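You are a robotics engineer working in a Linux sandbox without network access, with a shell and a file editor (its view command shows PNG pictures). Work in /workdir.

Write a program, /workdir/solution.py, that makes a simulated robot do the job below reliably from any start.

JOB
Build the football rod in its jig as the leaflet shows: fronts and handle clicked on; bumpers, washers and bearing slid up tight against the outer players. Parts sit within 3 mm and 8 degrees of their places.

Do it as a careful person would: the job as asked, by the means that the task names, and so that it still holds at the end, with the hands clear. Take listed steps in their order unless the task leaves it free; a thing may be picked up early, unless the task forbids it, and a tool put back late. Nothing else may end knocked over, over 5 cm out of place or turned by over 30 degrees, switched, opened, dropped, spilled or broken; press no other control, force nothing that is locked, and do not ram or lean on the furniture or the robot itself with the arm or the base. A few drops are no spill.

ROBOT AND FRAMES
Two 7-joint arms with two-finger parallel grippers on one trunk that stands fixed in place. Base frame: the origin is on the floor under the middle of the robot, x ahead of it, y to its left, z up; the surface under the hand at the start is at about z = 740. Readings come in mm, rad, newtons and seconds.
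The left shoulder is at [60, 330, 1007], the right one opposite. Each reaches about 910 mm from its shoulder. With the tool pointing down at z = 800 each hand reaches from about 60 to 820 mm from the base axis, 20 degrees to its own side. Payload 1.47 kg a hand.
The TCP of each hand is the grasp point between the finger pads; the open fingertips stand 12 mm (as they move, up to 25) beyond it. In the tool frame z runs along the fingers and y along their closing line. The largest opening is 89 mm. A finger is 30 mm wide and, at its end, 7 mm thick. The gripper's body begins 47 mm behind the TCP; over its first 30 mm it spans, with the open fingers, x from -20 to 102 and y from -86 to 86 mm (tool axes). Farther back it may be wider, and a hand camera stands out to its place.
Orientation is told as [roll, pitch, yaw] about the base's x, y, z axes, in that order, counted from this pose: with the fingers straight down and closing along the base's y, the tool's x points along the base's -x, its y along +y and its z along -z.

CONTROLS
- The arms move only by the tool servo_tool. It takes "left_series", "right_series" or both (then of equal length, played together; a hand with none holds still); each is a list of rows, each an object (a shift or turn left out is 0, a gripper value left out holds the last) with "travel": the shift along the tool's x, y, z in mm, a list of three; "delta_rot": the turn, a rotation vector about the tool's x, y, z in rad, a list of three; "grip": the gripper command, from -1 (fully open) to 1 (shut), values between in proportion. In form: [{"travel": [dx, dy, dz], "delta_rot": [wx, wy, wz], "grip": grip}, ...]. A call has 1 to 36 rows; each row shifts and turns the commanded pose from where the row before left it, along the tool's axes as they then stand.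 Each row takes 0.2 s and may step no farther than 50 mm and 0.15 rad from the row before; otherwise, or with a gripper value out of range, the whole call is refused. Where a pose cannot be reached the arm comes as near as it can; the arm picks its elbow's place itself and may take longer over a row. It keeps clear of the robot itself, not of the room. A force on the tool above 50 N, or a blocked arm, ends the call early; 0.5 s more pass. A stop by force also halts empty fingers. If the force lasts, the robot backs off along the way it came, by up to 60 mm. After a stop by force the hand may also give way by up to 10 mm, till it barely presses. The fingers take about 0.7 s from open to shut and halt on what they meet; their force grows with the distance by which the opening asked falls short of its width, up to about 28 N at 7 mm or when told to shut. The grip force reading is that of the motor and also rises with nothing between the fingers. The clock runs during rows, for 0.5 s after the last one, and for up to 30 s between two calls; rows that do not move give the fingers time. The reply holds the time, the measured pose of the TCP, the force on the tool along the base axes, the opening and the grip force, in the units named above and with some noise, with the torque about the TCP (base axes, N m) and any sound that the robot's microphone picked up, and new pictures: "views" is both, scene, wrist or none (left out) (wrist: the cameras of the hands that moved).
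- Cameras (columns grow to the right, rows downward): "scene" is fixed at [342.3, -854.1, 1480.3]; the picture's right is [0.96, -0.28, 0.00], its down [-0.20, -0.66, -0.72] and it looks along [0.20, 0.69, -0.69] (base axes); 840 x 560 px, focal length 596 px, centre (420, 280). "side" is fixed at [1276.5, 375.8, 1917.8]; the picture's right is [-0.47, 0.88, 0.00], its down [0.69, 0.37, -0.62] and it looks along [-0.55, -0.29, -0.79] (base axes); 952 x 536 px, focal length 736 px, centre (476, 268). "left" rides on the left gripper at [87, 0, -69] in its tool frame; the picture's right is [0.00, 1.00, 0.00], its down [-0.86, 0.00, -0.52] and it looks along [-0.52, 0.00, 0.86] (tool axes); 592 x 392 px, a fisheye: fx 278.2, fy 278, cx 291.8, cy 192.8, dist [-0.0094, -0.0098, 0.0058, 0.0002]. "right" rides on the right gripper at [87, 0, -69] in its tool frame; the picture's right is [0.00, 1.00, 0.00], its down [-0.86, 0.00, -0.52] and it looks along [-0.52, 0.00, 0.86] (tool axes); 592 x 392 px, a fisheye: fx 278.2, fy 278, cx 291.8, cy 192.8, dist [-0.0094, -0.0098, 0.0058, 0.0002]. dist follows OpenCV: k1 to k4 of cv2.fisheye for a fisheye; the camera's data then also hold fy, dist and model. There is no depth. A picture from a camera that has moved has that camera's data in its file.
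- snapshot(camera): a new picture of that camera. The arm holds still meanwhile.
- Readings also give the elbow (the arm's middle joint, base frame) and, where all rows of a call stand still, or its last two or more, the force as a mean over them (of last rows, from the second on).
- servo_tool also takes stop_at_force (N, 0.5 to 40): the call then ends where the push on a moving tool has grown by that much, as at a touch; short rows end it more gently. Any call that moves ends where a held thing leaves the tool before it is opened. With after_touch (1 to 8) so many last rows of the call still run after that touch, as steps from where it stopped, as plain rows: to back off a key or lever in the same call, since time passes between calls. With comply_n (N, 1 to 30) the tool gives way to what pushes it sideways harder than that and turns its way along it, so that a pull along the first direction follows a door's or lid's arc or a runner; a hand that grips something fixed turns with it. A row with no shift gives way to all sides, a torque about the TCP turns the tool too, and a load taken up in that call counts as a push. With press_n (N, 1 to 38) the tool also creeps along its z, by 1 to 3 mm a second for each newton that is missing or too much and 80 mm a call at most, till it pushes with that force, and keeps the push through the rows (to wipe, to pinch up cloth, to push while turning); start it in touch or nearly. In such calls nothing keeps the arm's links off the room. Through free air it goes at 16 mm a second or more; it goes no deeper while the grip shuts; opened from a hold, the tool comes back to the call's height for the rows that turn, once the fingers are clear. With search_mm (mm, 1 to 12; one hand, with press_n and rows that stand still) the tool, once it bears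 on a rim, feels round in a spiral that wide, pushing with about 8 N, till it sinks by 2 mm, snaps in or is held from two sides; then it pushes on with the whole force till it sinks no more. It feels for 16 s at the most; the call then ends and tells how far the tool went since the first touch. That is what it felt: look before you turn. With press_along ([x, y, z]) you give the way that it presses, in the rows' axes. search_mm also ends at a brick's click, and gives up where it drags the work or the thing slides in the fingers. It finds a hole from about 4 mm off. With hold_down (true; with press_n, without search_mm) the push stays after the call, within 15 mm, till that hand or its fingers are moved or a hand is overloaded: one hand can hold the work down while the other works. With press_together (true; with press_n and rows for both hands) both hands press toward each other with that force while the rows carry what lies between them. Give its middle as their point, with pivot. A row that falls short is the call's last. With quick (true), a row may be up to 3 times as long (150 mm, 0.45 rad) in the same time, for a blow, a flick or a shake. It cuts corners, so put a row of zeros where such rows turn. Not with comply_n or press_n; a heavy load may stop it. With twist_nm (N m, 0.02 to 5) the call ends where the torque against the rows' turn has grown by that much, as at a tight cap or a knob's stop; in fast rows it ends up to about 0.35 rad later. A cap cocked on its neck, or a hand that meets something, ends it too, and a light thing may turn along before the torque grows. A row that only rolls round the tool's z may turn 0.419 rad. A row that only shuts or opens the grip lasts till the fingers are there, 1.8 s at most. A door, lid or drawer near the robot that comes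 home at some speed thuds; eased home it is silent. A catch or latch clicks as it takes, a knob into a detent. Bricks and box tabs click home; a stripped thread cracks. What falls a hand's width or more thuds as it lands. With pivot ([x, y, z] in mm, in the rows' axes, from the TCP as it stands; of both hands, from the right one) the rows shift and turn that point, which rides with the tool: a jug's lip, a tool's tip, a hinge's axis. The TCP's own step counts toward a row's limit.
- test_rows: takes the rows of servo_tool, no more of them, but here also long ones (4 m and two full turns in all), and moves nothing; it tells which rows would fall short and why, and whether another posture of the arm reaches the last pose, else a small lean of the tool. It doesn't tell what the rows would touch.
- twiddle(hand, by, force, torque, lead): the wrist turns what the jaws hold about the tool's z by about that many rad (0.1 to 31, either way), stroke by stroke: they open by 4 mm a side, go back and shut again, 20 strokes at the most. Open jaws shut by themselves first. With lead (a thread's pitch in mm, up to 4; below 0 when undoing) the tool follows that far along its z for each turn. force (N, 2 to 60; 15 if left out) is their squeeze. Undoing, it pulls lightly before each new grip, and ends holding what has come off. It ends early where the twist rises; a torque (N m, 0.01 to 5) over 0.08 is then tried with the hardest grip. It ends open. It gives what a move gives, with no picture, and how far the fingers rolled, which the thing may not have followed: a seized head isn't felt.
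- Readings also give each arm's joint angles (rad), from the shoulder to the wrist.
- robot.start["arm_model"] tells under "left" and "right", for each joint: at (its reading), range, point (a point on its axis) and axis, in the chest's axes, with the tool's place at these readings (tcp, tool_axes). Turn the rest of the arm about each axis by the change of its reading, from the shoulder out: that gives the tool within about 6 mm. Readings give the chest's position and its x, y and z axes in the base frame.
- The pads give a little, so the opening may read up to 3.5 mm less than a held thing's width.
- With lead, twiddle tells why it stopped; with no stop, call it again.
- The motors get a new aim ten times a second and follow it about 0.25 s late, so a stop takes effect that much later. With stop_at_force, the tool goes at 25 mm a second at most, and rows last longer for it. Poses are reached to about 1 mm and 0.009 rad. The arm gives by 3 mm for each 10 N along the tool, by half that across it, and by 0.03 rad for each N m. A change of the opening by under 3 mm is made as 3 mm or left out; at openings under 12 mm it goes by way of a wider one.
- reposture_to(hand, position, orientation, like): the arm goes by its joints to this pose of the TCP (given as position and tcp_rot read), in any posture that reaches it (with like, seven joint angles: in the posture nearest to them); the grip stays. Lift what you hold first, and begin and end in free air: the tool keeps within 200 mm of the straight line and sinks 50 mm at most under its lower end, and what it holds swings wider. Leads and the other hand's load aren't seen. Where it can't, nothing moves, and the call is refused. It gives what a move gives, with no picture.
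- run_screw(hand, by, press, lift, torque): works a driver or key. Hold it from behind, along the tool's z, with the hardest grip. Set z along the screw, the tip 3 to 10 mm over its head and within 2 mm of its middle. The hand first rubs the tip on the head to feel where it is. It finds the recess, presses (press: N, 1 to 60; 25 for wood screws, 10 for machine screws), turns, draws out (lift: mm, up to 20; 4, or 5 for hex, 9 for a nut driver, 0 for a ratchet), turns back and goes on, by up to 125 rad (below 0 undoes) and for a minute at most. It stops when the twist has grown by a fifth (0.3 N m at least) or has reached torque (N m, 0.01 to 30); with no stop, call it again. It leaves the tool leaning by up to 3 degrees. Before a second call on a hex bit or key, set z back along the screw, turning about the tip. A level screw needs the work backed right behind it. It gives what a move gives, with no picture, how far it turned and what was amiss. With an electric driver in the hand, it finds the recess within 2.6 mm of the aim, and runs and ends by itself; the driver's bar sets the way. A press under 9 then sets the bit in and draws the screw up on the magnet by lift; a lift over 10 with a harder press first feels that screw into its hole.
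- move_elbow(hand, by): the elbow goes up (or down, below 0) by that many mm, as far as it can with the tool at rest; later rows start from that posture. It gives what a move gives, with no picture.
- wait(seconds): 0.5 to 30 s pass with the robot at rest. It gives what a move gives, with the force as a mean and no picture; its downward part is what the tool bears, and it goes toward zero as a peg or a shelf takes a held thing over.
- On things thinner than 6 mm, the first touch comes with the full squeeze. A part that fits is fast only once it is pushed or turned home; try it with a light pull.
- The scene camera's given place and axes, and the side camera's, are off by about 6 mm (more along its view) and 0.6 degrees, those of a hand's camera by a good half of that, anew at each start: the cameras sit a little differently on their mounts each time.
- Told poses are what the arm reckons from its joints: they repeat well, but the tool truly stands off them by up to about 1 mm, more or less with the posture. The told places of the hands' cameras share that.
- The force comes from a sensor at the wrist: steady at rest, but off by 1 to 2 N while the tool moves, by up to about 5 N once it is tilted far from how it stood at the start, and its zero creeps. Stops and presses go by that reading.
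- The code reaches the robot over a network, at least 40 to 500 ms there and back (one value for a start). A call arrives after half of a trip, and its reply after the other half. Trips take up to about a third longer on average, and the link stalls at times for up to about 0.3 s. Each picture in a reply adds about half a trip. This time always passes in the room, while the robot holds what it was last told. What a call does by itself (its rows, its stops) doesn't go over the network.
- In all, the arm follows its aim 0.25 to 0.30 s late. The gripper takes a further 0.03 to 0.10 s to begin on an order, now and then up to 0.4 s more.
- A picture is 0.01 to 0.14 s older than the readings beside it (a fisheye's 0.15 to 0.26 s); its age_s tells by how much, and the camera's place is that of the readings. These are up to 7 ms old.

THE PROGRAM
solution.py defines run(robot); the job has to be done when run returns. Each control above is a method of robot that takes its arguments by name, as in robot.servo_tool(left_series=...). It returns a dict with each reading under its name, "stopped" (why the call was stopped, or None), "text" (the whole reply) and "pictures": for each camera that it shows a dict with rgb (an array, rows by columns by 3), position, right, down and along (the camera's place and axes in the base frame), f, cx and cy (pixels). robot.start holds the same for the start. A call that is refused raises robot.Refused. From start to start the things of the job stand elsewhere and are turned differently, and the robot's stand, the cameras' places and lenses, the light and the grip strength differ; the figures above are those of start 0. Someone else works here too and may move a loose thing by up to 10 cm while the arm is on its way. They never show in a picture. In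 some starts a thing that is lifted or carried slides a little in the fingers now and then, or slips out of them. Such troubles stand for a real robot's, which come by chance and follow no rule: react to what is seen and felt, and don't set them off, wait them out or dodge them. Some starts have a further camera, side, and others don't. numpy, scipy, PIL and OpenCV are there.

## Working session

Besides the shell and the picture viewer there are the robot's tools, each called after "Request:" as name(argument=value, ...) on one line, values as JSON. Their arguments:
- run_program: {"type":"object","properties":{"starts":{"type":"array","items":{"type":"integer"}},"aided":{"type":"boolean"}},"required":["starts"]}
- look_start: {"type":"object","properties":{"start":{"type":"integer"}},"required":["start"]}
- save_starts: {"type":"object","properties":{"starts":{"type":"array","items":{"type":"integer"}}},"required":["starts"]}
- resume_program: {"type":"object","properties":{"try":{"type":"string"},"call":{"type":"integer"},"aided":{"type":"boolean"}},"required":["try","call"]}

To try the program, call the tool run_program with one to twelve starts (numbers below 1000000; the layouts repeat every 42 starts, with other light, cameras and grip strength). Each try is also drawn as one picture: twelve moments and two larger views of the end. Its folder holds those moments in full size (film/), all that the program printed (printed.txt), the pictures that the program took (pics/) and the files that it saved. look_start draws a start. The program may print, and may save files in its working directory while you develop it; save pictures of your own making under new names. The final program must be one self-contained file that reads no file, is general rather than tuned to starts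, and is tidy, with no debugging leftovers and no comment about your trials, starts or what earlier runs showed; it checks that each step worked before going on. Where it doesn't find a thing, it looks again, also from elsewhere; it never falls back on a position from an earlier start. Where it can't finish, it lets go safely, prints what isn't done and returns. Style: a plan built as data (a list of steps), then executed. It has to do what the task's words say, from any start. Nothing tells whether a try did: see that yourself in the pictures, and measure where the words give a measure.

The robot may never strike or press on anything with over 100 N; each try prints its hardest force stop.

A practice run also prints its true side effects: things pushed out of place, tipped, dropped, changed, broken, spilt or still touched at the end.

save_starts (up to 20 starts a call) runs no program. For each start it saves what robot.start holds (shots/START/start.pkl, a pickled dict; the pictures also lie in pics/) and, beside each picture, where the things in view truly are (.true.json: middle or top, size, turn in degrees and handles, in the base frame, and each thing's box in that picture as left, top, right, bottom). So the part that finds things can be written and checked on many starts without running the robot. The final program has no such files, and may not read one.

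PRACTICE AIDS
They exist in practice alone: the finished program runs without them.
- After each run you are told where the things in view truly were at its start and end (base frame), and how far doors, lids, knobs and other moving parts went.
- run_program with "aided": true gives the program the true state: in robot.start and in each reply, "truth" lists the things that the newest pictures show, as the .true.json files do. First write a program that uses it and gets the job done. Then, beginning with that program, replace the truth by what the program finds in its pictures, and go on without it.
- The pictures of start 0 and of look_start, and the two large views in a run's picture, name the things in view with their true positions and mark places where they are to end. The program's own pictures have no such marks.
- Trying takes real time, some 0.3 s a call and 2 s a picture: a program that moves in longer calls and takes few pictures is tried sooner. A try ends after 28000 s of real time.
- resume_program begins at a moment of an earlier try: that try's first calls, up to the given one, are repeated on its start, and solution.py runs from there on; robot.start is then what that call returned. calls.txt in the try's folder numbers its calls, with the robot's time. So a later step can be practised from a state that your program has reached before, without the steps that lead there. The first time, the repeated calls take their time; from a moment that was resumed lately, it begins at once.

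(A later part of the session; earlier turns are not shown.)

```bash
cd /workdir && cat src/50_grasps.py
```

```text
# ---------------------------------------------------------------- taking hold

HOVER = 45.0
DROP = 8.0  # how far a part may fall when it is set down with the fingertips beyond it
UPSIDE_DOWN = pose(HALF * Z, np.pi * X)
Grasp = namedtuple("Grasp", "cost tool width firm", defaults=[True])
Plan = namedtuple("Plan", "cost hand thing stance grasp opening")


def pad_pose(tip, yaw, lean, width):
    """The tool pose that puts the middle of the fingertips at tip when they are that far apart."""
    return backed(tool_pose(tip, yaw, lean), tip_length(width))


def top_grasps(kind):
    """Holds across a half from its top, each where enough of the pads bears on its widest piece."""
    flanks = [(34.0, corners(np.r_[-7:6, 22:31], [0], np.arange(3, 12.0))),
              (26.0, corners(range(-27, -10), [0], range(4, 11))),
              (23.6, corners(range(45, 52), [0], range(2, 6) if kind is FRONT else range(9, 13))),
              (22.0, corners(range(-58, -48), [0], range(3, 12)))]
    for at, yaw, lean, high in product(range(-64, 56, 2), (np.pi, 0), (0, -0.25, 0.25, -0.5, 0.5, -1.1, 1.1), (2, 5)):
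        tip = (at, 0, high + 15 * abs(np.sin(lean)))
        for width, flank in flanks:
            x, _, z = apply(inverse(tool_pose(tip, yaw, lean * Y)), flank).T
            if np.any((np.abs(x) < 18) & (z < 2)):
                touch = flank[(np.abs(x) < 14.5) & (z < 0)]
                if len(touch) >= 25:
                    cost = 0.02 * abs(touch[:, 0].mean() - 2) + 15 / len(touch)
                    cost += 2 * abs(lean) + 0.4 * (yaw == 0) + 0.2 * (high - 2)
                    yield Grasp(cost, pad_pose(tip, yaw, lean * Y, width), width)
                break


@lru_cache(None)
def player_grasps(kind):
    """Upside down, a half has the shape of the other kind."""
    other = FRONT if kind is BACK else BACK
    return [*top_grasps(kind), *(grasp._replace(tool=UPSIDE_DOWN @ grasp.tool) for grasp in top_grasps(other))]


@lru_cache(None)
def ring_grasps(kind):
    """Holds across a round part with the camera toward its leading end (+y), the wrist leaning back from that end.

    A ring that is hemmed in can also be lifted by its end faces, and a flat washer be stood up by a corner of the pads
    with the camera trailing."""
    width, grasps = 2.0 * kind.radius, []
    best_deep = {BUMPER: 7, WASHER: 5, BEARING: 8, HANDLE: 9}[kind]
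    best_ahead = {BUMPER: 6, WASHER: 3, BEARING: 0, HANDLE: 0}[kind]
    aheads = (0, -12, 12, -26, 26) if kind is HANDLE else {best_ahead, 0, -6, -9, -12, 10}
    holds = list(product((0, -0.2, 0.2, 0.35, 0.5, 0.7, 0.9, 1.1, 1.3), (best_deep, 4, 2.5), aheads))
    if kind is WASHER:
        holds += [(1.3, 0.3, 11), (0.85, 0.5, 13.5)]
    for lean, deep, ahead in holds:
        tool = tool_pose((0, 0, 0), -np.pi / 2, lean * X) @ pose((-ahead, 0, deep - tip_length(width)))
        cost = abs(lean) + 0.15 * (best_deep - deep) + 0.04 * abs(ahead - best_ahead)
        grasps.append(Grasp(cost, tool, width, firm=kind is not BUMPER or ahead >= 0))
    if kind is WASHER:
        tool = tool_pose((0, 0, 0), np.pi / 2, 0.5 * X) @ pose((14.1, 0, 1.6 - tip_length(width)))
        grasps.append(Grasp(2.5, tool, width, firm=False))
    if kind is not HANDLE:
        length = 2.0 * kind.half_length
        for aside, deep in product((0, -8, 8), (2, -5)):
            tool = pad_pose((aside, 0, -deep), 0, (0, 0, 0), length)
            grasps.append(Grasp(1 + 0.03 * abs(aside) - 0.04 * deep, tool, length, firm=False))
    return grasps


def same_poses(thing):
    """The poses that a part can be said to have once it is gripped, each with the cost of a hold from its top."""
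    if thing.kind in (BACK, FRONT):
        flat = levelled(thing.kind, thing.pose)
        return [(0, thing.pose)] + [(0.5, flat)] * int(0.08 < angle_between(flat, thing.pose) < 0.5)
    options = []
    for end in (1,) if thing.kind is HANDLE else (1, -1):
        axis = end * thing.pose[:3, 1]
        level = abs(axis[2]) < 0.8
        T = thing.pose.copy()
        T[:3, 0] = unit(np.cross(axis, Z if level else X))
        T[:3, 1], T[:3, 2] = axis, np.cross(T[:3, 0], axis)
        rolls = (0, -0.15, 0.15, -0.3, 0.3, -0.5, 0.5) if level else np.arange(24) * np.pi / 12
        options += [(1.5 * abs(roll) * level, T @ pose(turn=roll * Y)) for roll in rolls]
    return options


def open_gap(T, width, room):
    """How much room the fingers have at T, on their way there and while they shut, at the best of two openings."""
    shut = clearance(T @ gripper_boxes(round(width)), room, 6)
    if shut < 0.5:
        return shut, width

    def gap(opening):
        return min(shut, *(clearance(backed(T, by) @ gripper_boxes(round(opening)), room, 6) for by in (0, 20, HOVER)))

    return max((gap(opening), opening) for opening in (width + 6, width + 14))


def plan_grasp(bench, thing, goal, hands, firm=True):
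    """The best hold that one of the hands can take on the thing where it lies and keep at the goal, or None.

    A firm hold can push the thing along the rod. Holds like those tried before count as worse."""
    grasps = player_grasps(thing.kind) if thing in bench.players else ring_grasps(thing.kind)
    room, poses, best = bench.room(thing), same_poses(thing), None
    options = [(cost + grasp.cost, hand, stance, grasp)
               for grasp in grasps if goal[2, :3] @ grasp.tool[:3, 2] < -0.2 and grasp.firm >= firm
               for cost, stance in poses if stance[2, :3] @ grasp.tool[:3, 2] < -0.4 for hand in hands]
    for cost, hand, stance, grasp in sorted(options, key=lambda option: option[0]):
        if best and cost >= best.cost:
            break
        pick = stance @ grasp.tool
        if hand.reaches(pick) and hand.reaches(backed(pick, HOVER), SPAN + 6) and hand.reaches(goal @ grasp.tool):
            gap, opening = open_gap(pick, grasp.width, room)
            if gap >= 0.5:
                gap = min(gap, clearance(goal @ grasp.tool @ gripper_boxes(round(grasp.width + 6)), room, 6))
            cost += 0.5 * max(2 - gap, 0) + 0.2 * (opening < grasp.width + 10) + 0.0005 * hand.stretch(pick)
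            cost += 0.8 * sum(other is hand and distance(T, pick) < 8 and angle_between(T, pick) < 0.15
                              for other, T in bench.tried)
            if gap >= 0.5 and (not best or cost < best.cost):
                best = Plan(cost, hand, thing, stance, grasp, opening)
    return best


def free_spots(bench, thing, attitudes):
    """Poses in the given attitudes on the bare table in front of the jig, where both hands reach."""
    others, (x, y) = bench.boxes(thing), bench.jig.pose[:2, 3]
    places = [(x - back, y / 2 + aside, TABLE)
              for aside, back in product((0, 60, -60, 130, -130, 220, -220), (180, 240))]
    free = [place for place in places if clearance(pose(place) @ round_boxes(10, -60, 60)[:1], others, 80) > 50]
    return [grounded(thing.kind, flat_pose(*place, yaw) @ T) for place in free[:2] for T in attitudes
            for yaw in (np.pi / 2, -np.pi / 2, 0, np.pi)]


def lies_flat(thing):
    return np.ptp(box_corners(thing.pose @ thing.kind.boxes)[:, 2]) < 6


def touch_down(hand, goal):
    """Feels straight down for the table, which the fingertips are to touch at the goal."""
    hand.settle(shifted(goal, 4 * Z))
    hand.move(shifted(hand.aim, -8 * Z), step=1, stop_at_force=2)


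def take(bench, plan):
    """Grips a thing as planned, after a last look at it from just above."""
    hand, thing, grasp, before = plan.hand, plan.thing, plan.grasp, plan.thing.pose
    bench.tried.append((hand, plan.stance @ grasp.tool))
    travel(bench, hand, backed(plan.stance @ grasp.tool, HOVER), plan.opening)
    if not bench.refit(thing, hand.look()):
        search(bench, thing, before)
    if distance(before, thing.pose) > 5 or angle_between(before, thing.pose) > 0.12:
        raise Trouble(f"the {thing.kind.name} is not where it was")
    stance = thing.pose @ inverse(before) @ plan.stance
    pick, thin = stance @ grasp.tool, lies_flat(thing)
    if clearance(pick @ gripper_boxes(round(hand.width)), bench.room(thing), 1) < -0.5:
        bench.tried.pop()
        raise Trouble(f"the fingers have no room beside the {thing.kind.name}")
    if thin:
        hand.move(shifted(pick, 8 * Z), step=8, stop_at_force=5)
        touch_down(hand, pick)
    else:
        hand.settle(backed(pick, HOVER - 5), 0.7)
        hand.move(backed(hand.aim, 5 - HOVER), step=8, stop_at_force=5)
    if (pick[:3, 3] - hand.tool[:3, 3]) @ (-Z if thin else pick[:3, 2]) > 2:
        hand.move(backed(hand.aim, HOVER))
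        look_round(bench, pick[:3, 3])
        raise Trouble(f"the fingers met something beside the {thing.kind.name}")
    width = hand.grip(grasp.width - 3 if thing.kind is BUMPER else 0)
    if hand.shut or not grasp.width - 5 < width < grasp.width + 2.5:
        let_go(hand)
        search(bench, thing, stance)
        raise Trouble(f"the fingers shut on {width:.0f} mm, not on the {thing.kind.name}")
    hand.load, hand.held = thing, inverse(hand.tool) @ stance
    hand.held[1, 3] = 0


def let_go(hand, rise=HOVER):
    hand.load = None
    hand.grip(min(max(hand.width, 16) + 9, OPEN))
    hand.move(backed(hand.aim, rise), step=20)


def lose_check(bench, hand, stopped):
    """Raises if the load has left the fingers, after looking for where it went."""
    thing = hand.load
    if "left the tool" in (stopped or "") or hand.lost_load:
        hand.load = None
        search(bench, thing, thing.pose)
        raise Trouble(f"the {thing.kind.name} slipped out of the fingers")


def way_out(bench, hand):
    """Tool poses that bring the load from under whatever is over it, to where it can be lifted."""
    room, body = bench.room(hand.load), hand.boxes(hand.width)
    start = shifted(hand.aim, 4 * Z)

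    def clear(T, offsets, margin):
        return all(clearance(shifted(T, offset) @ body, room, margin + 1) > margin for offset in offsets)

    upward = np.outer((14, 24, 34, 50), Z)
    if clear(start, upward, -1):
        return []
    for length, angle in product(range(20, 200, 15), np.arange(16) * np.pi / 8):
        end, way = shifted(start, length * heading(angle)), np.outer(range(10, length, 10), heading(angle))
        if hand.reaches(end) and clear(end, upward, 8) and clear(start, way, 1):
            return [start, end]
    return []


def carry(bench, hand, goal):
    """Carries the load low over the things to the goal pose. Where it catches, it has slid in the fingers."""
    for _ in range(3):
        path, free = way_out(bench, hand), hand.force
        path += low_route(bench, hand, path[-1] if path else hand.aim, goal @ inverse(hand.held))
        stopped = hand.move(*path, step=16)
        lose_check(bench, hand, stopped)
        arrived = distance(hand.tool, path[-1]) < 8 and np.linalg.norm(hand.force - free) < 8
        if arrived and stopped in (None, "out of reach"):
            return
        if stopped == "out of reach":
            hand.ease_arm()
        else:
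            lose_check(bench, hand, hand.move(shifted(hand.tool, 6 * unit(hand.force - free) + 15 * Z), step=8))
            look_at_load(bench, hand)
    raise Trouble(f"the {hand.load.kind.name} could not be carried on ({stopped})")


def look_at_load(bench, hand):
    """Takes a picture and finds in it how the load sits in the fingers, where it may have slid or turned."""
    view, thing, tool = hand.look(), hand.load, hand.tool
    pads, others = backed(tool, -18), bench.boxes(thing)
    squeeze = hand.width / (2 * BUMPER.radius) if thing.kind is BUMPER else 1
    solids, in_pads = composite([(thing.kind, np.diag([squeeze, 1, 1, 1]))]), inverse(pads) @ tool @ hand.held

    def credit(fit):
        """The fingers cannot hold a washer whose middle is beyond their tips."""
        beyond = (inverse(tool) @ fit.pose)[2, 3] - tip_length(hand.width)
        return fit.agreement - (thing.kind is WASHER and beyond > 1.5)

    def moved(xs, zs, turns, sigma):
        radii = (12, 8, 5, 3, 2)[len(turns) == 1:]
        return max((fit_pose([view], solids, pads @ pose((x, 0, z), turn * Y) @ in_pads, sigma, radii, others, pads)
                    for x, z, turn in product(xs, zs, turns)), key=credit)

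    best = moved([0], [0], [0], (1.5, 1, 0.25, 0.003, 0.008, 0.01))
    slid = moved((-4, 0, 4), (-4, 0, 4), [0], (2.5, 1, 2.5, 0.003, 0.008, 0.01))
    turned = moved((-7, 0, 7), (-6, 0, 6), (-0.3, 0, 0.3), (4, 1, 4, 0.01, 0.12, 0.02))
    if max(slid.agreement, turned.agreement) < 0.72:
        far = moved((-16, -8, 0, 8, 16), (-24, -18, -12, 0, 10), (-0.7, 0, 0.7), (4, 1, 4, 0.01, 0.2, 0.02))
        turned = max(turned, far, key=credit)
    sight, doubt = unit(thing.pose[:3, 3] - view.eye), 0.075 if best.agreement > 0.55 else 0.025
    for fit, margin in ((slid, 0.08), (turned, 0.05 if angle_between(turned.pose, best.pose) > 0.07 else 0.25)):
        shift = (fit.pose - thing.pose)[:3, 3]
        deeper = abs(shift @ sight) - np.linalg.norm(np.cross(shift, sight))  # a shadow can feign such a shift
        if credit(fit) - doubt * max(deeper, 0) > max(best.agreement + margin, 0.55):
            best = fit
    lose_check(bench, hand, "left the tool" if best.agreement < 0.4 and hand.grip_force < 1.5 else None)
    if best.agreement < 0.25:
        raise Trouble(f"it is not clear how the {thing.kind.name} is held")
    thing.pose, hand.held = best.pose, inverse(tool) @ best.pose
    return view


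def lower(hand, goal, above, beyond, force):
    """Lowers the load from that far above the goal till it is that far beyond or meets that force."""
    hand.settle(shifted(goal @ inverse(hand.held), above * Z), 0.7)
    return hand.move(shifted(hand.aim, -(above + beyond) * Z), step=2.5, stop_at_force=force)


def wriggle(hand, radius, way):
    """Takes the load once round a small circle while pressing it lightly that way."""
    start = hand.aim = hand.tool
    circle = [shifted(start, apply(pose(turn=angle * way), radius * X)) for angle in np.arange(10) * np.pi / 4]
    return hand.move(start, start, *circle, start, press_n=4, press_along=(way @ start[:3, :3]).tolist())


def set_down(bench, hand, goal):
    carry(bench, hand, shifted(goal, (DROP + 10) * Z))
    lose_check(bench, hand, lower(hand, goal, DROP + 4, 6, 3))
    let_go(hand)


def put_aside(bench, hand):
    """Sets the load down on the free table, if there is a spot that suits its hold."""
    for spot in free_spots(bench, hand.load, resting_attitudes(hand.load)):
        T = spot @ inverse(hand.held)
        if hand.reaches(T) and clearance(T @ gripper_boxes(round(hand.width + 9)), bench.room(hand.load), 1) > -DROP:
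            return set_down(bench, hand, spot)


def fetch(bench, things, goal, hands):
    """Takes the handiest of the things in a hold that suits the goal, and returns the hand.

    Where there is no such hold, a thing is first brought to a better place."""
    for _ in range(4):
        if all(thing.pose is None for thing in things):
            search(bench, things[0], goal)
        known = [thing for thing in things if thing.pose is not None]
        known = [thing for thing in known
                 if clearance(thing.pose @ thing.kind.boxes, goal @ thing.kind.boxes) < 5] or known
        plans = [plan for plan in (plan_grasp(bench, thing, goal, hands) for thing in known) if plan]
        if plans:
            plan = min(plans, key=lambda plan: plan.cost)
            take(bench, plan)
            return plan.hand
        if not any(relay(bench, thing) for thing in known) and not any(rake(bench, thing) for thing in known):
            break
    for thing in known:
        search(bench, thing, thing.pose)
    raise Trouble(f"no {things[0].kind.name} can be taken hold of")


def resting_attitudes(thing):
    """How a part may be set down: level the right way up, else on end so that it tips that way, else level as it is."""
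    if thing.kind in (BACK, FRONT):
        on_end = [pose(turn=slope * Y) for slope in (-1.05, -1.2, 1.05)]
        return [np.eye(4)] if thing.pose[2, 2] > 0 else [*on_end, UPSIDE_DOWN]
    return [pose(turn=-slope * X) for slope in ((0,) if abs(thing.pose[2, 1]) < 0.8 else (0, np.pi / 2, 1.15))]


def relay(bench, thing):
    """Moves a thing to the free table in front of the jig. False if no hand can take it."""
    for spot in free_spots(bench, thing, resting_attitudes(thing)):
        plan = plan_grasp(bench, thing, shifted(spot, DROP * Z), bench.rig.hands, firm=False)
        if plan and (distance(spot, thing.pose) > 20 or angle_between(spot, thing.pose) > 0.3):
            take(bench, plan)
            set_down(bench, plan.hand, spot)
            search(bench, thing, spot)
            return True
    return False


def poses_behind(thing, angle, home):
    """Tool poses with the shut fingers just over the table behind a thing, the wrist leaning toward home."""
    body, fingers = thing.pose @ thing.kind.boxes, gripper_boxes(0)
    for lean, side in product((0, 0.15, 0.3, 0.6), (1, -1)):
        T = pad_pose(box_corners(body).mean(0), angle + side * np.pi / 2, lean * np.cross(Z, heading(home)), 0)
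        T = shifted(T, (TABLE + 2.2 - box_corners(T @ fingers)[:, 2].min()) * Z)
        while clearance(T @ fingers, body, 7) < 7:
            T = shifted(T, -4 * heading(angle))
        yield T


def poses_in_hole(thing, angle):
    """Tool poses with a corner of the shut fingertips in the hole of a flat washer, the wrist leaning ahead."""
    for lean, aside in product((0.7, 0.85, 1.0, 1.15, 0.45), (0, 0.6, -0.6)):
        T = tool_pose(thing.pose[:3, 3], angle + aside, lean * np.cross(Z, heading(angle + aside)))
        yield T @ pose((15, 0, -tip_length(0)))


def remoteness(bench, hand, thing):
    """For each cell, how far a thing has to go from there, round the others, to lie in front of the hand's shoulder."""
    in_the_way = height_map(bench.boxes(thing)) > TABLE + 5
    return cheapest_ways(1 + 10.0 * in_the_way.ravel(), pose(hand.shoulder + 300 * X))[0]


def rake_strokes(bench, hand, thing):
    """Strokes of the shut fingers that bring a thing toward the open, the best first: its start and its shift."""
    room, body, fingers = bench.room(thing), thing.pose @ thing.kind.boxes, gripper_boxes(0)
    home = np.arctan2(*(hand.shoulder - thing.pose[:3, 3])[1::-1])
    way_left, options = remoteness(bench, hand, thing), []
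    for angle, tweak in product(yaw_of(bench.rack.pose) + np.arange(16) * np.pi / 8, (0, -0.07, 0.07)):
        shifts = np.outer((10, 35, 60, 85), heading(angle + tweak))
        overlap = -min(clearance(pose(shift + Z) @ body, room, 0) for shift in shifts)
        if overlap <= 6:
            options.append((way_left[cell_under(shifted(thing.pose, shifts[-1]))] + 2 * overlap, angle + tweak, shifts))
    for _, angle, shifts in sorted(options, key=lambda option: option[0]):
        for start in poses_in_hole(thing, angle) if lies_flat(thing) else poses_behind(thing, angle, home):
            way = [backed(shifted(start, 4 * Z), HOVER), start, *(shifted(start, shift) for shift in shifts)]
            if all(hand.reaches(T) and clearance(T @ fingers, room, 3) > 1 for T in way):
                yield start, shifts[-1]


def rake(bench, thing):
    """Pushes or draws a thing that is out of reach or hemmed in over the table. False if there is no way."""
    hand = min(bench.rig.hands, key=lambda hand: np.linalg.norm(thing.pose[:3, 3] - hand.shoulder))
    for start, shift in rake_strokes(bench, hand, thing):
        travel(bench, hand, backed(shifted(start, 4 * Z), HOVER), 0.1)
        if not hand.move(shifted(start, 4 * Z), step=8, stop_at_force=4):
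            if lies_flat(thing):
                touch_down(hand, start)
                hand.move(shifted(hand.aim, shift), step=6, press_n=4, press_along=(-start[2, :3]).tolist())
            else:
                hand.move(start, shifted(start, shift), step=8, stop_at_force=8)
        clear = shifted(hand.aim, 8 * Z - 0.1 * shift * (not lies_flat(thing)))
        hand.move(clear, backed(clear, HOVER), step=20)
        search(bench, thing, shifted(thing.pose, 0.85 * shift))
        return True
    return False
```

```bash
cd /workdir && cat src/40_bench.py
```

```text
# ---------------------------------------------------------------- what is known of the table

FLAT = (4, 4, 0.3, 0.003, 0.003, 0.06)
FREE = (8, 8, 8, 0.25, 0.25, 0.25)


class Thing:
    """A thing with its pose, which is None while unknown. It is loose until it is built in."""

    def __init__(self, kind):
        self.kind, self.pose, self.loose = kind, None, True


class Bench:
    """The things on the table and the two hands over it."""

    def __init__(self, robot):
        self.rig = Rig(robot)
        self.jig, self.rack, self.rest, self.leaflet, self.rod = map(Thing, (JIG, RACK, REST, LEAFLET, ROD))
        self.players = [Thing(kind) for kind in (BACK, FRONT) for _ in NESTS]
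        self.fittings = [Thing(kind) for kind, _ in RACK_SEATS]
        self.parts = [*self.players, *self.fittings, self.rod]
        self.tried = []

    def hand(self, side):
        return self.rig.left if side > 0 else self.rig.right

    def loose(self, kind):
        return [thing for thing in self.parts if thing.kind is kind and thing.loose]

    def boxes(self, *without, among=None):
        things = among or (*self.parts, self.jig, self.rack, self.rest, self.leaflet)
        return np.array([B for thing in things if thing.pose is not None and thing not in without
                         for B in thing.pose @ thing.kind.boxes]).reshape(-1, 4, 4)

    def room(self, *without):
        """The boxes that a hand must keep clear of."""
        return np.concatenate([[TABLE_BOX], self.boxes(*without)])

    def fit(self, thing, views, starts, sigma, radii=(8, 5, 3, 2), frame=None):
        return best_fit(views, thing.kind.solids, starts, sigma, radii, self.boxes(thing), frame)

    def drift(self, view):
        """How the jig in this picture stands off its known pose: the error of the arm in this posture."""
        fit = self.fit(self.jig, [view], self.jig.pose, (1.5, 1.5, 0.5, 0, 0, 0.002), (5, 3, 2))
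        return fit.pose @ inverse(self.jig.pose) if fit.agreement > 0.55 and fit.count > 50 else np.eye(4)

    def refit(self, thing, view):
        """Corrects the pose of a thing at rest from a close picture. False if it is not there."""
        fits = [self.fit(thing, [view], thing.pose, FLAT, radii, pose(thing.pose[:3, 3]))
                for radii in ((14, 8, 5, 3, 2), (4, 3, 2, 2))]
        fit = max(fits, key=lambda fit: fit.agreement)
        if fit.agreement > 0.45:
            thing.pose = fit.pose
        return fit.agreement > 0.45

    def taken(self, thing, T):
        """Whether another part is already known to lie at T."""
        return any(distance(other.pose, T) < 12 for other in self.parts
                   if other is not thing and other.pose is not None and other.kind is thing.kind)


# ---------------------------------------------------------------- moving about

HIGH = TABLE + 240


def at_height(T, height):
    return shifted(T, max(height - T[2, 3], 0) * Z)


def high_route(bench, hand, goal, width):
    """Up, across and down, at the lowest height at which the empty hand is clear of all things."""
    start, body, room = hand.aim, hand.boxes(width), bench.room()
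    for height in np.arange(min(TABLE + 125, goal[2, 3] + distance(start, goal)), TABLE + 400, 6):
        up, over = (hand.drawn_in(at_height(T, height)) for T in (start, goal))
        if all(clearance(T @ body, room, 15) >= 15 for T in [up, *hand.line(up, hand.yaw, over, 12)[0]]):
            return [T for T, beside in ((up, start), (over, goal)) if distance(T, beside) > 0.5] + [goal]
    raise Trouble("there is no free way for the hand")


CELL = 5.0
GRID = np.moveaxis(np.mgrid[150:1000:CELL, -720:680:CELL], 0, -1)


def paint(image, points, value):
    cv2.fillConvexPoly(image, cv2.convexHull(np.round(points[:, 1::-1]).astype(np.int32)), value)


def height_map(boxes):
    """The top of what stands in or close by each cell of the grid; something flat may lie anywhere."""
    tops = np.full(GRID.shape[:2], TABLE + 4, np.float32)
    for points in sorted((box_corners([B]) for B in boxes), key=lambda points: points[:, 2].max()):
        paint(tops, (points[:, :2] - GRID[0, 0]) / CELL, max(points[:, 2].max(), TABLE + 4))
    return cv2.dilate(tops, np.ones((5, 5)))


def carrying_map(hand, tops, poses, yaws):
    """For each cell, how high the TCP must be to take these orientations, and the cost: how far the load could fall."""
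    heights = []
    for B in hand.boxes(hand.width):
        outlines, shape = [box_corners([B]) @ T[:3, :3].T for T in poses], np.zeros((141, 141), np.uint8)
        for points in outlines:
            paint(shape, points / CELL + 70, 1)
        heights.append(cv2.dilate(tops, shape) - np.min(outlines, axis=(0, 1))[2] + 15)
    heights = np.max(heights, axis=0)
    near_edge = (GRID[..., 0] < 290) | (np.abs(GRID[..., 1]) > 540)
    costs = 1 + (cv2.blur(heights, (7, 7)) - heights.min()) / 6 + 3 * near_edge
    for T, yaw in zip(poses, yaws):
        stretch, turn = hand.posture(np.dstack([GRID, heights]), T[:3, 2], yaw)
        out_of_reach = np.maximum(stretch - SPAN - 4, 0) + (np.abs(turn - 3) > 3)
        costs += 30 * out_of_reach + 0.08 * np.maximum(FOLDED - stretch, 0)
    return heights.ravel(), costs.ravel()


def cell_under(T):
    return np.linalg.norm(GRID - T[:2, 3], axis=-1).argmin()


def cheapest_ways(costs, T):
    """The cost of getting from the cell under T to every cell, and the cell that each is entered from."""
    cells = np.arange(costs.size).reshape(GRID.shape[:2])
    links = [(cells[:-1], cells[1:], 1), (cells[:, :-1], cells[:, 1:], 1),
             (cells[:-1, :-1], cells[1:, 1:], 1.41), (cells[:-1, 1:], cells[1:, :-1], 1.41)]
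    graph = sum(csr_matrix((length * (costs[a] + costs[b]).ravel() / 2, (a.ravel(), b.ravel())), (costs.size,) * 2)
                for a, b, length in links)
    return dijkstra(graph, False, cell_under(T), True)


def low_route(bench, hand, start, goal):
    """The way for a loaded hand: low, round things rather than over them, turning where there is room."""
    tops = height_map(bench.boxes(hand.load))
    turning, end_yaw = hand.line(start, hand.yaw, goal, np.inf)
    turning = [start, *turning]
    yaws = np.linspace(hand.yaw, end_yaw, len(turning))
    first, swing, last = (carrying_map(hand, tops, turning[part], yaws[part])
                          for part in (np.s_[:1], np.s_[:], np.s_[-1:]))
    (coming, back), (going, on) = cheapest_ways(first[1], start), cheapest_ways(last[1], goal)
    spot = np.argmin(1.001 * coming + going + len(turning) * swing[1])

    def stand(T, cell, height):
        return shifted(T, (*GRID.reshape(-1, 2)[cell], height) - T[:3, 3])

    def leg(T, heights, links):
        cells = [spot]
        while links[cells[-1]] >= 0:
            cells.append(links[cells[-1]])
        poses = [stand(T, cells[i], heights[cells[max(i - 3, 0):i + 4]].max()) for i in range(0, len(cells) - 2, 3)]
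        return poses + [at_height(T, heights[cells[-5:]].max())]

    swung = [stand(T, spot, swing[0][spot]) for T in turning] if len(turning) > 2 else []
    path = [start]
    for T in [*leg(start, first[0], back)[::-1], *swung, *leg(goal, last[0], on)]:
        if distance(T, path[-1]) > 3 or angle_between(T, path[-1]) > 0.02:
            path.append(T)
    return path[1:] + [goal]


def park(bench, hand):
    goal = tool_pose((330, hand.side * 480, HIGH), hand.side * np.pi / 2)
    if distance(hand.tool, goal) > 20:
        go(bench, hand, goal)


def go(bench, hand, goal, width=None):
    """Takes an empty hand to a pose. A long way is made high up by the joints, as is any with a twisted arm."""
    if distance(hand.tool, goal) > 200 or hand.twist > 0.8:
        if hand.tool[2, 3] < HIGH - 30:
            hand.move(hand.drawn_in(at_height(hand.aim, HIGH)))
        if hand.tool[2, 3] > HIGH - 90:
            hand.swing(hand.drawn_in(tool_pose((*backed(goal, WRIST)[:2, 3], HIGH), yaw_and_lean(goal)[0])))
    stopped = hand.move(*high_route(bench, hand, goal, width or hand.width), width=width)
    if distance(hand.tool, goal) > 8 or angle_between(hand.tool, goal) > 0.1:
        hand.ease_arm()
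        raise Trouble(f"the {hand.name} hand did not arrive ({stopped})")


def travel(bench, hand, goal, width=None):
    """Takes the hand to a pose, with the other one out of its way."""
    park(bench, bench.hand(-hand.side))
    go(bench, hand, goal, width)


def viewpoint(bench, hand, point, away, yaws, leans=(0, 0.3, 0.6)):
    """A free tool pose from which the camera sees the point from that far away, or None."""
    outward = np.cross(unit((point - hand.shoulder) * (1, 1, 0)), Z)
    for lean, yaw in product(leans, yaws):
        T = tool_pose(point, yaw, lean * outward) @ pose(away * np.array([0.34, 0, -0.94]) - CAMERA)
        if hand.reaches(T) and clearance(T @ gripper_boxes(OPEN), bench.room(), 15) >= 15:
            return T
    return None


def look_at(bench, point, away, yaws=(np.pi, 0, np.pi / 2, -np.pi / 2), leans=(0, 0.3, 0.6), hands=None):
    """A picture of the point from the nearest hand that can take it."""
    for hand in hands or sorted(bench.rig.hands, key=lambda hand: np.linalg.norm(hand.tool[:3, 3] - point)):
        T = viewpoint(bench, hand, point, away, yaws, leans)
        if T is not None:
            travel(bench, hand, T, max(hand.width, 60))
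            return hand.look()
    raise Trouble("no hand can look there")


# ---------------------------------------------------------------- finding things

def turns(count, T):
    return [pose(turn=(0, 0, 2 * np.pi * i / count)) @ T for i in range(count)]


def askew(most, step, height):
    return [flat_pose(0, 0, height, yaw) for yaw in np.arange(-most, most + step / 2, step)]


def stances(kind):
    """The ways a part can rest on the table over the origin, in groups that differ only by a turn."""
    if kind in (BACK, FRONT):
        ways = [(48, (0, 0, 0)), (48, np.pi * X)]
    elif kind is HANDLE:
        ways = [(48, (0, 0, 0))]
    else:
        ways = [(24, (0, 0, 0)), (1, -np.pi / 2 * X), (12, -0.85 * X)]
    return [turns(count, grounded(kind, pose(turn=turn))) for count, turn in ways]


def grounded(kind, T, level=TABLE):
    """The pose raised or lowered so that the part touches that level."""
    return shifted(T, (level - min(apply(T, solid.points)[:, 2].min() for solid in kind.solids if solid.colour)) * Z)


def levelled(kind, T):
    """The pose with the part's axis, or its face, turned level or upright, whichever is nearer."""
    axis = T[:3, 2] if kind in (BACK, FRONT) else T[:3, 1]
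    goal = np.sign(axis[2]) * Z if abs(axis[2]) > 0.7 else unit(axis * (1, 1, 0))
    middle = box_corners(T @ kind.boxes).mean(0)
    return pose(middle, unit(np.cross(axis, goal)) * np.arccos(min(axis @ goal, 1))) @ pose(-middle) @ T


def overviews(bench):
    """Pictures of the table: first from where the hands are, then from high over several places."""
    for hand in bench.rig.hands:
        yield hand.look()
    for y in (0, 200, -200):
        yield look_at(bench, np.array([520, y, TABLE]), 400, (0, np.pi / 2, -np.pi / 2))


def find_jig(bench):
    """Finds the jig in a picture that shows all of it, since one nest looks like the next."""
    for view in overviews(bench):
        scan = Scan(view, (570, 30), (140, 250), TABLE + RIM, 215)
        for score, T in scan.run(JIG.solids, askew(0.2, 0.025, TABLE))[:1]:
            nests = apply(T, corners((-60, 60), NESTS, [RIM]))
            if score > 0.65 and np.all(view.shows(view.pixels(nests), 6) & ~view.hidden(nests)):
                bench.jig.pose = bench.fit(bench.jig, [view], T, (5, 5, 0, 0, 0, 0.03)).pose
                return
    raise Trouble("the jig is not to be seen")


def calibrate(bench, side):
    """Learns from pictures of an outer nest how a hand's camera sits on its mount. Returns just where that nest is."""
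    hand, jig = bench.hand(side), bench.jig
    nest = apply(jig.pose, (0, side * NESTS[0], RIM))
    views = [look_at(bench, nest, 145, [side * yaw], [lean], [hand])
             for yaw, lean in ((0.3, 0), (np.pi / 2, 0), (np.pi, 0), (np.pi, 0.5))]
    starts = [jig.pose @ pose((x, y, 0)) for x, y in product((-7, 0, 7), repeat=2)]
    start = bench.fit(jig, views[2:3], starts, (6, 6, 3, 0, 0, 0.02), (14, 8, 5, 3)).pose
    start = shifted(start, (TABLE - start[2, 3]) * Z)
    fit = Fit(views, JIG.solids, lambda x, view: inverse(view.told @ pose(x[4:7], x[7:])) @ start @ flat_pose(*x[:4]),
              (5, 5, 1, 0.02, 4, 4, 4, 0.01, 0.01, 0.01), (24, 14, 8, 5, 3, 2))
    if fit.agreement < 0.65:
        raise Trouble("the pictures of the jig do not agree")
    hand.mount, jig.pose = pose(fit.x[4:7], fit.x[7:]), start @ flat_pose(*fit.x[:4])
    return apply(jig.pose, side * NESTS[0] * Y)


def measure_jig(bench):
    """Fixes the jig's pose by its outer nests, each seen by the hand on its side."""
    left, right = calibrate(bench, 1), calibrate(bench, -1)
    bench.jig.pose = flat_pose(*(left + right) / 2, np.arctan2(right[0] - left[0], left[1] - right[1]))


def find_rack_and_rod(bench):
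    """Finds the rack with the fittings and the rod on its rest; the leaflet stands behind that."""
    jig = bench.jig.pose
    for side, away, y in ((-1, 300, -40), (1, 260, 0), (-1, 230, -90)):
        view = look_at(bench, apply(jig, (120, y, 24)), away, [0], hands=[bench.hand(side)])
        racks = Scan(view, apply(jig, (125, -45, 0)), (70, 140), TABLE + 24, 215).run(
            FULL_RACK, askew(0.21, 0.015, TABLE))
        rods = Scan(view, apply(jig, (205, -40, 0)), (70, 140), TABLE + 28, ROD_END).run(
            ROD_WITH_REST, askew(0.12, 0.008, TABLE + ROD_ON_REST))
        if racks[0][0] > 0.42 and rods[0][0] > 0.42:
            break
    else:
        raise Trouble("the rack and the rod are not to be seen")
    bench.rack.pose = fit_pose([view], FULL_RACK, racks[0][1], (4, 4, 0, 0, 0, 0.02), (5, 3, 2), bench.boxes()).pose
    for thing, (_, seat) in zip(bench.fittings, RACK_SEATS):
        thing.pose = bench.rack.pose @ seat
    bench.rod.pose = fit_pose([view], ROD_WITH_REST, rods[0][1], (3, 0, 0, 0, 0, 0.01), (4, 3, 2)).pose
    bench.leaflet.pose = shifted(bench.rod.pose, -ROD_ON_REST * Z)
    find_sleeve(bench)
    bench.rest.pose = bench.leaflet.pose = shifted(bench.rod.pose, -ROD_ON_REST * Z)


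def rod_through(left, right, y):
    """The pose of a rod through two points that have its point y midway between them."""
    along = unit(left - right)
    across = unit(np.cross(along, Z))
    T = pose((left + right) / 2 - y * along)
    T[:3, :3] = np.c_[across, along, np.cross(across, along)]
    return T


def look_across_rod(bench, side, point):
    return [look_at(bench, point, 230, side * np.array(yaws), hands=[bench.hand(side)])
            for yaws in ((0, 0.6), (np.pi, 2.5))]


def find_strayed_rod(bench):
    """Finds the rod anywhere from the leaflet to the front of the jig: its black end, then the gleam of the other."""
    length, heights, others = 2 * ROD_END - SLEEVE, TABLE + np.arange(ROD_RADIUS, 100, 14), bench.boxes(bench.rod)

    def best(fits):
        fits = [fit for fit in fits if fit.count > 100 and fit.agreement > 0.5]
        if not fits:
            raise Trouble("the rod is not to be seen")
        return max(fits, key=lambda fit: fit.agreement).pose

    middle = np.array([bench.jig.pose[0, 3] + 110, bench.rod.pose[1, 3] - length / 2, TABLE + 30])
    views = look_across_rod(bench, -1, middle)
    scans = (Scan(view, middle, (190, 105), height, SLEEVE) for view, height in product(views, heights))
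    sleeve = best(fit_pose(views, SLEEVE_END, T, (5, 4, 10, 0.06, 0, 0.04), (14, 8, 5, 3, 2), others)
                  for scan in scans for _, T in scan.run(SLEEVE_END, askew(0.2, 0.05, scan.height))[:2])
    near, (x, y, _) = at_height(sleeve, heights[0])[:3, 3], apply(sleeve, length * Y)
    views = look_across_rod(bench, 1, np.array([x, y, TABLE + 30]))
    starts = [rod_through(near + length * unit((x + aside, y, height) - near), near, 0)
              for aside, height in product(range(-32, 33, 8), heights)]
    fits = [fit_pose(views, GLEAM, T, (0, 0, 0, 0.008, 0, 0.008), (10, 6, 3, 2), others, pose(near)) for T in starts]
    far = best(fit for fit in fits if apply(fit.pose, length / 2 * Y)[2] > TABLE + 4) @ pose(length / 2 * Y)
    bench.rod.pose = rod_through(at_height(far, heights[0])[:3, 3], near, 0)


def find_sleeve(bench):
    """Fixes the rod's place along its length by its black end."""
    rod = bench.rod
    sleeve = rod.pose @ pose((0, SLEEVE / 2 - ROD_END, 0))
    view = look_at(bench, sleeve[:3, 3], 220, (0, -np.pi / 2), hands=[bench.rig.right])
    scan = Scan(view, sleeve[:3, 3], (30, 140), sleeve[2, 3], SLEEVE)
    for _, T in scan.run(SLEEVE_END, [shifted(sleeve, sleeve[:3, 3] * (-1, -1, 0))])[:4]:
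        fit = best_fit([view], SLEEVE_END, [T @ pose(x * X) for x in (-5, 0, 5)], (3, 3, 0, 0, 0, 0.005), (5, 3, 2))
        along = apply(inverse(sleeve), fit.pose[:3, 3])
        if fit.agreement > 0.55 and abs(along[0]) < 8:
            rod.pose = rod.pose @ pose((0, along[1], 0))
            return
    raise Trouble("the rod's black end is not to be seen")


def spot_players(bench, view, middle, reach):
    """Notes where the halves that are not known yet lie in a picture, each right side up."""
    for _ in range(2):
        scan = Scan(view, middle, reach, TABLE + 10, 60, bench.boxes(among=bench.players))
        for score, T in scan.run(BACK.solids, turns(48, pose(TABLE * Z)), "orange"):
            T = fit_pose([view], BACK.solids, T, FLAT, (5, 3, 2)).pose
            unknown = [thing for thing in bench.loose(FRONT if striped(view, T) else BACK) if thing.pose is None]
            if score > 0.4 and unknown and clearance(T @ BACK.boxes, bench.boxes(), 1) > -4:
                fit = bench.fit(unknown[0], [view], T, FLAT, (4, 3, 2))
                if fit.agreement > 0.5:
                    unknown[0].pose = fit.pose


def find_players(bench, kind, side):
    """Looks over one side of the table for the halves that lie there."""
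    for x, y, yaw in ((520, 330, 0), (450, 280, np.pi), (640, 460, 0), (400, 480, np.pi)):
        if all(thing.pose is not None for thing in bench.loose(kind)):
            return
        view = look_at(bench, np.array([x, side * y, TABLE]), 340, [yaw, side * np.pi / 2], hands=[bench.hand(side)])
        spot_players(bench, view, (580, side * 340), (320, 280))


def identify(bench, thing, views, guess):
    """The pose of the thing if close pictures show it resting anywhere near the guess, else None."""
    kind, room = thing.kind, bench.room(thing)

    def credit(fit):
        resting = fit.count > 40 and -15 < clearance(fit.pose @ kind.boxes, room, 7) < 7
        return fit.all_round - 20 / fit.count if resting and not bench.taken(thing, fit.pose) else -1

    def best_from(starts):
        return max((bench.fit(thing, views, T, FREE, (12, 8, 5, 3, 2, 2)) for T in starts), key=credit)

    starts = [guess @ pose(turn=tilt * X) for tilt in (0, -0.7, 0.7)]
    near_tall = clearance(guess @ kind.boxes, bench.boxes(among=[bench.jig, bench.rod]), 70) < 70
    for rise, view in product((0, PLATE, 30, BED + 8)[:4 if near_tall else 2], views):
        masks = () if rise else bench.boxes(thing, among=bench.parts)
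        scan = Scan(view, guess[:3, 3], (35, 35), TABLE + rise + 12, 60, masks)
        starts += [T for group in stances(kind)
                   for _, T in scan.run(kind.solids, [shifted(T, rise * Z) for T in group])]
    if kind is HANDLE:
        starts += [T @ pose(turn=np.pi * Z) for T in starts]
    best = best_from(starts)
    if thing in bench.fittings:
        best = max(best, best_from(pose(best.pose[:3, 3]) @ turns(12, np.eye(4))), key=credit)
    if credit(best) < 0.45:
        return None
    flat = levelled(kind, best.pose)
    for level in (TABLE, TABLE + RACK_FLOOR, TABLE + PLATE):
        T = grounded(kind, flat, level)
        if distance(T, flat) < 4 and angle_between(T, best.pose) < 0.2 and -3 < clearance(T @ kind.boxes, room, 2) < 1:
            fit = bench.fit(thing, views, T, FLAT, (4, 3, 2), pose(T[:3, 3]))
            if fit.all_round > best.all_round - 0.15:
                return fit.pose
    return max(best.pose, grounded(kind, best.pose), key=lambda T: T[2, 3])


def examine(bench, thing, guess):
    """Looks closely from two sides at what may be the thing; it may have shifted a stand as it fell. True if it is."""
    with suppress(Trouble):
        views = [look_at(bench, guess[:3, 3], 170, yaws)
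                 for yaws in ((np.pi, 0, 0.8, -0.8), (np.pi / 2, -np.pi / 2, 2.4, -2.4))]
        for stand in (bench.rack, bench.rest):
            fit = bench.fit(stand, views, [stand.pose @ pose(x * X) for x in (-12, -6, 0, 6, 12)],
                            (5, 1, 0, 0, 0, 0.02), (5, 3, 2))
            if fit.agreement > 0.5 and fit.count > 250 and distance(fit.pose, stand.pose) > 3:
                stand.pose = fit.pose
        thing.pose = identify(bench, thing, views, guess)
    return thing.pose is not None


def candidates(bench, thing, view, middle):
    """Poses at which a picture may show the thing, the likeliest first."""
    masks = np.concatenate([bench.boxes(among=bench.parts), bench.boxes(among=[bench.jig])[1:]])
    scan, colour = Scan(view, middle, (170, 170), TABLE + 12, 60, masks), "orange" if thing in bench.players else None
    fits = [bench.fit(thing, [view], T, (3, 3, 8, 0.1, 0.1, 0.1), (4, 3, 2, 2))
            for group in stances(thing.kind)
            for score, T in scan.run(thing.kind.solids, group, colour)[:6] if score > 0.3]
    return [fit.pose for fit in sorted(fits, key=lambda fit: -fit.all_round)
            if fit.all_round > 0.4 and fit.pose[0, 3] > TABLE_EDGE]


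def search(bench, thing, last):
    """Looks for a part, first round the pose where it was last and then over the whole table."""
    thing.pose, near, tried = None, last[:2, 3], []
    places = sorted(product((330, 520, 720), (-480, -240, 0, 240, 480)), key=lambda place: np.linalg.norm(place - near))
    sweep = [(place, (0, np.pi / 2, -np.pi / 2, np.pi)) for place in (near, *places)]
    for place, yaws in [(near, (np.pi, 0.8, -0.8)), *sweep]:
        with suppress(Trouble):
            guesses = candidates(bench, thing, look_at(bench, np.array([*place, TABLE]), 260, yaws), place)
            for T in guesses[:2] + [last]:
                if all(distance(T, other) > 20 for other in tried):
                    tried.append(T)
                    if examine(bench, thing, T):
                        return
    raise Trouble(f"a {thing.kind.name} is nowhere to be seen")


def look_round(bench, point):
    """Sees whether the loose parts near a point still lie where they were, and looks for those that do not."""
    for thing in [*bench.players, *bench.fittings]:
        if thing.loose and thing.pose is not None and np.linalg.norm(thing.pose[:3, 3] - point) < 170:
            if not bench.refit(thing, look_at(bench, thing.pose[:3, 3], 180)):
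                search(bench, thing, thing.pose)
```

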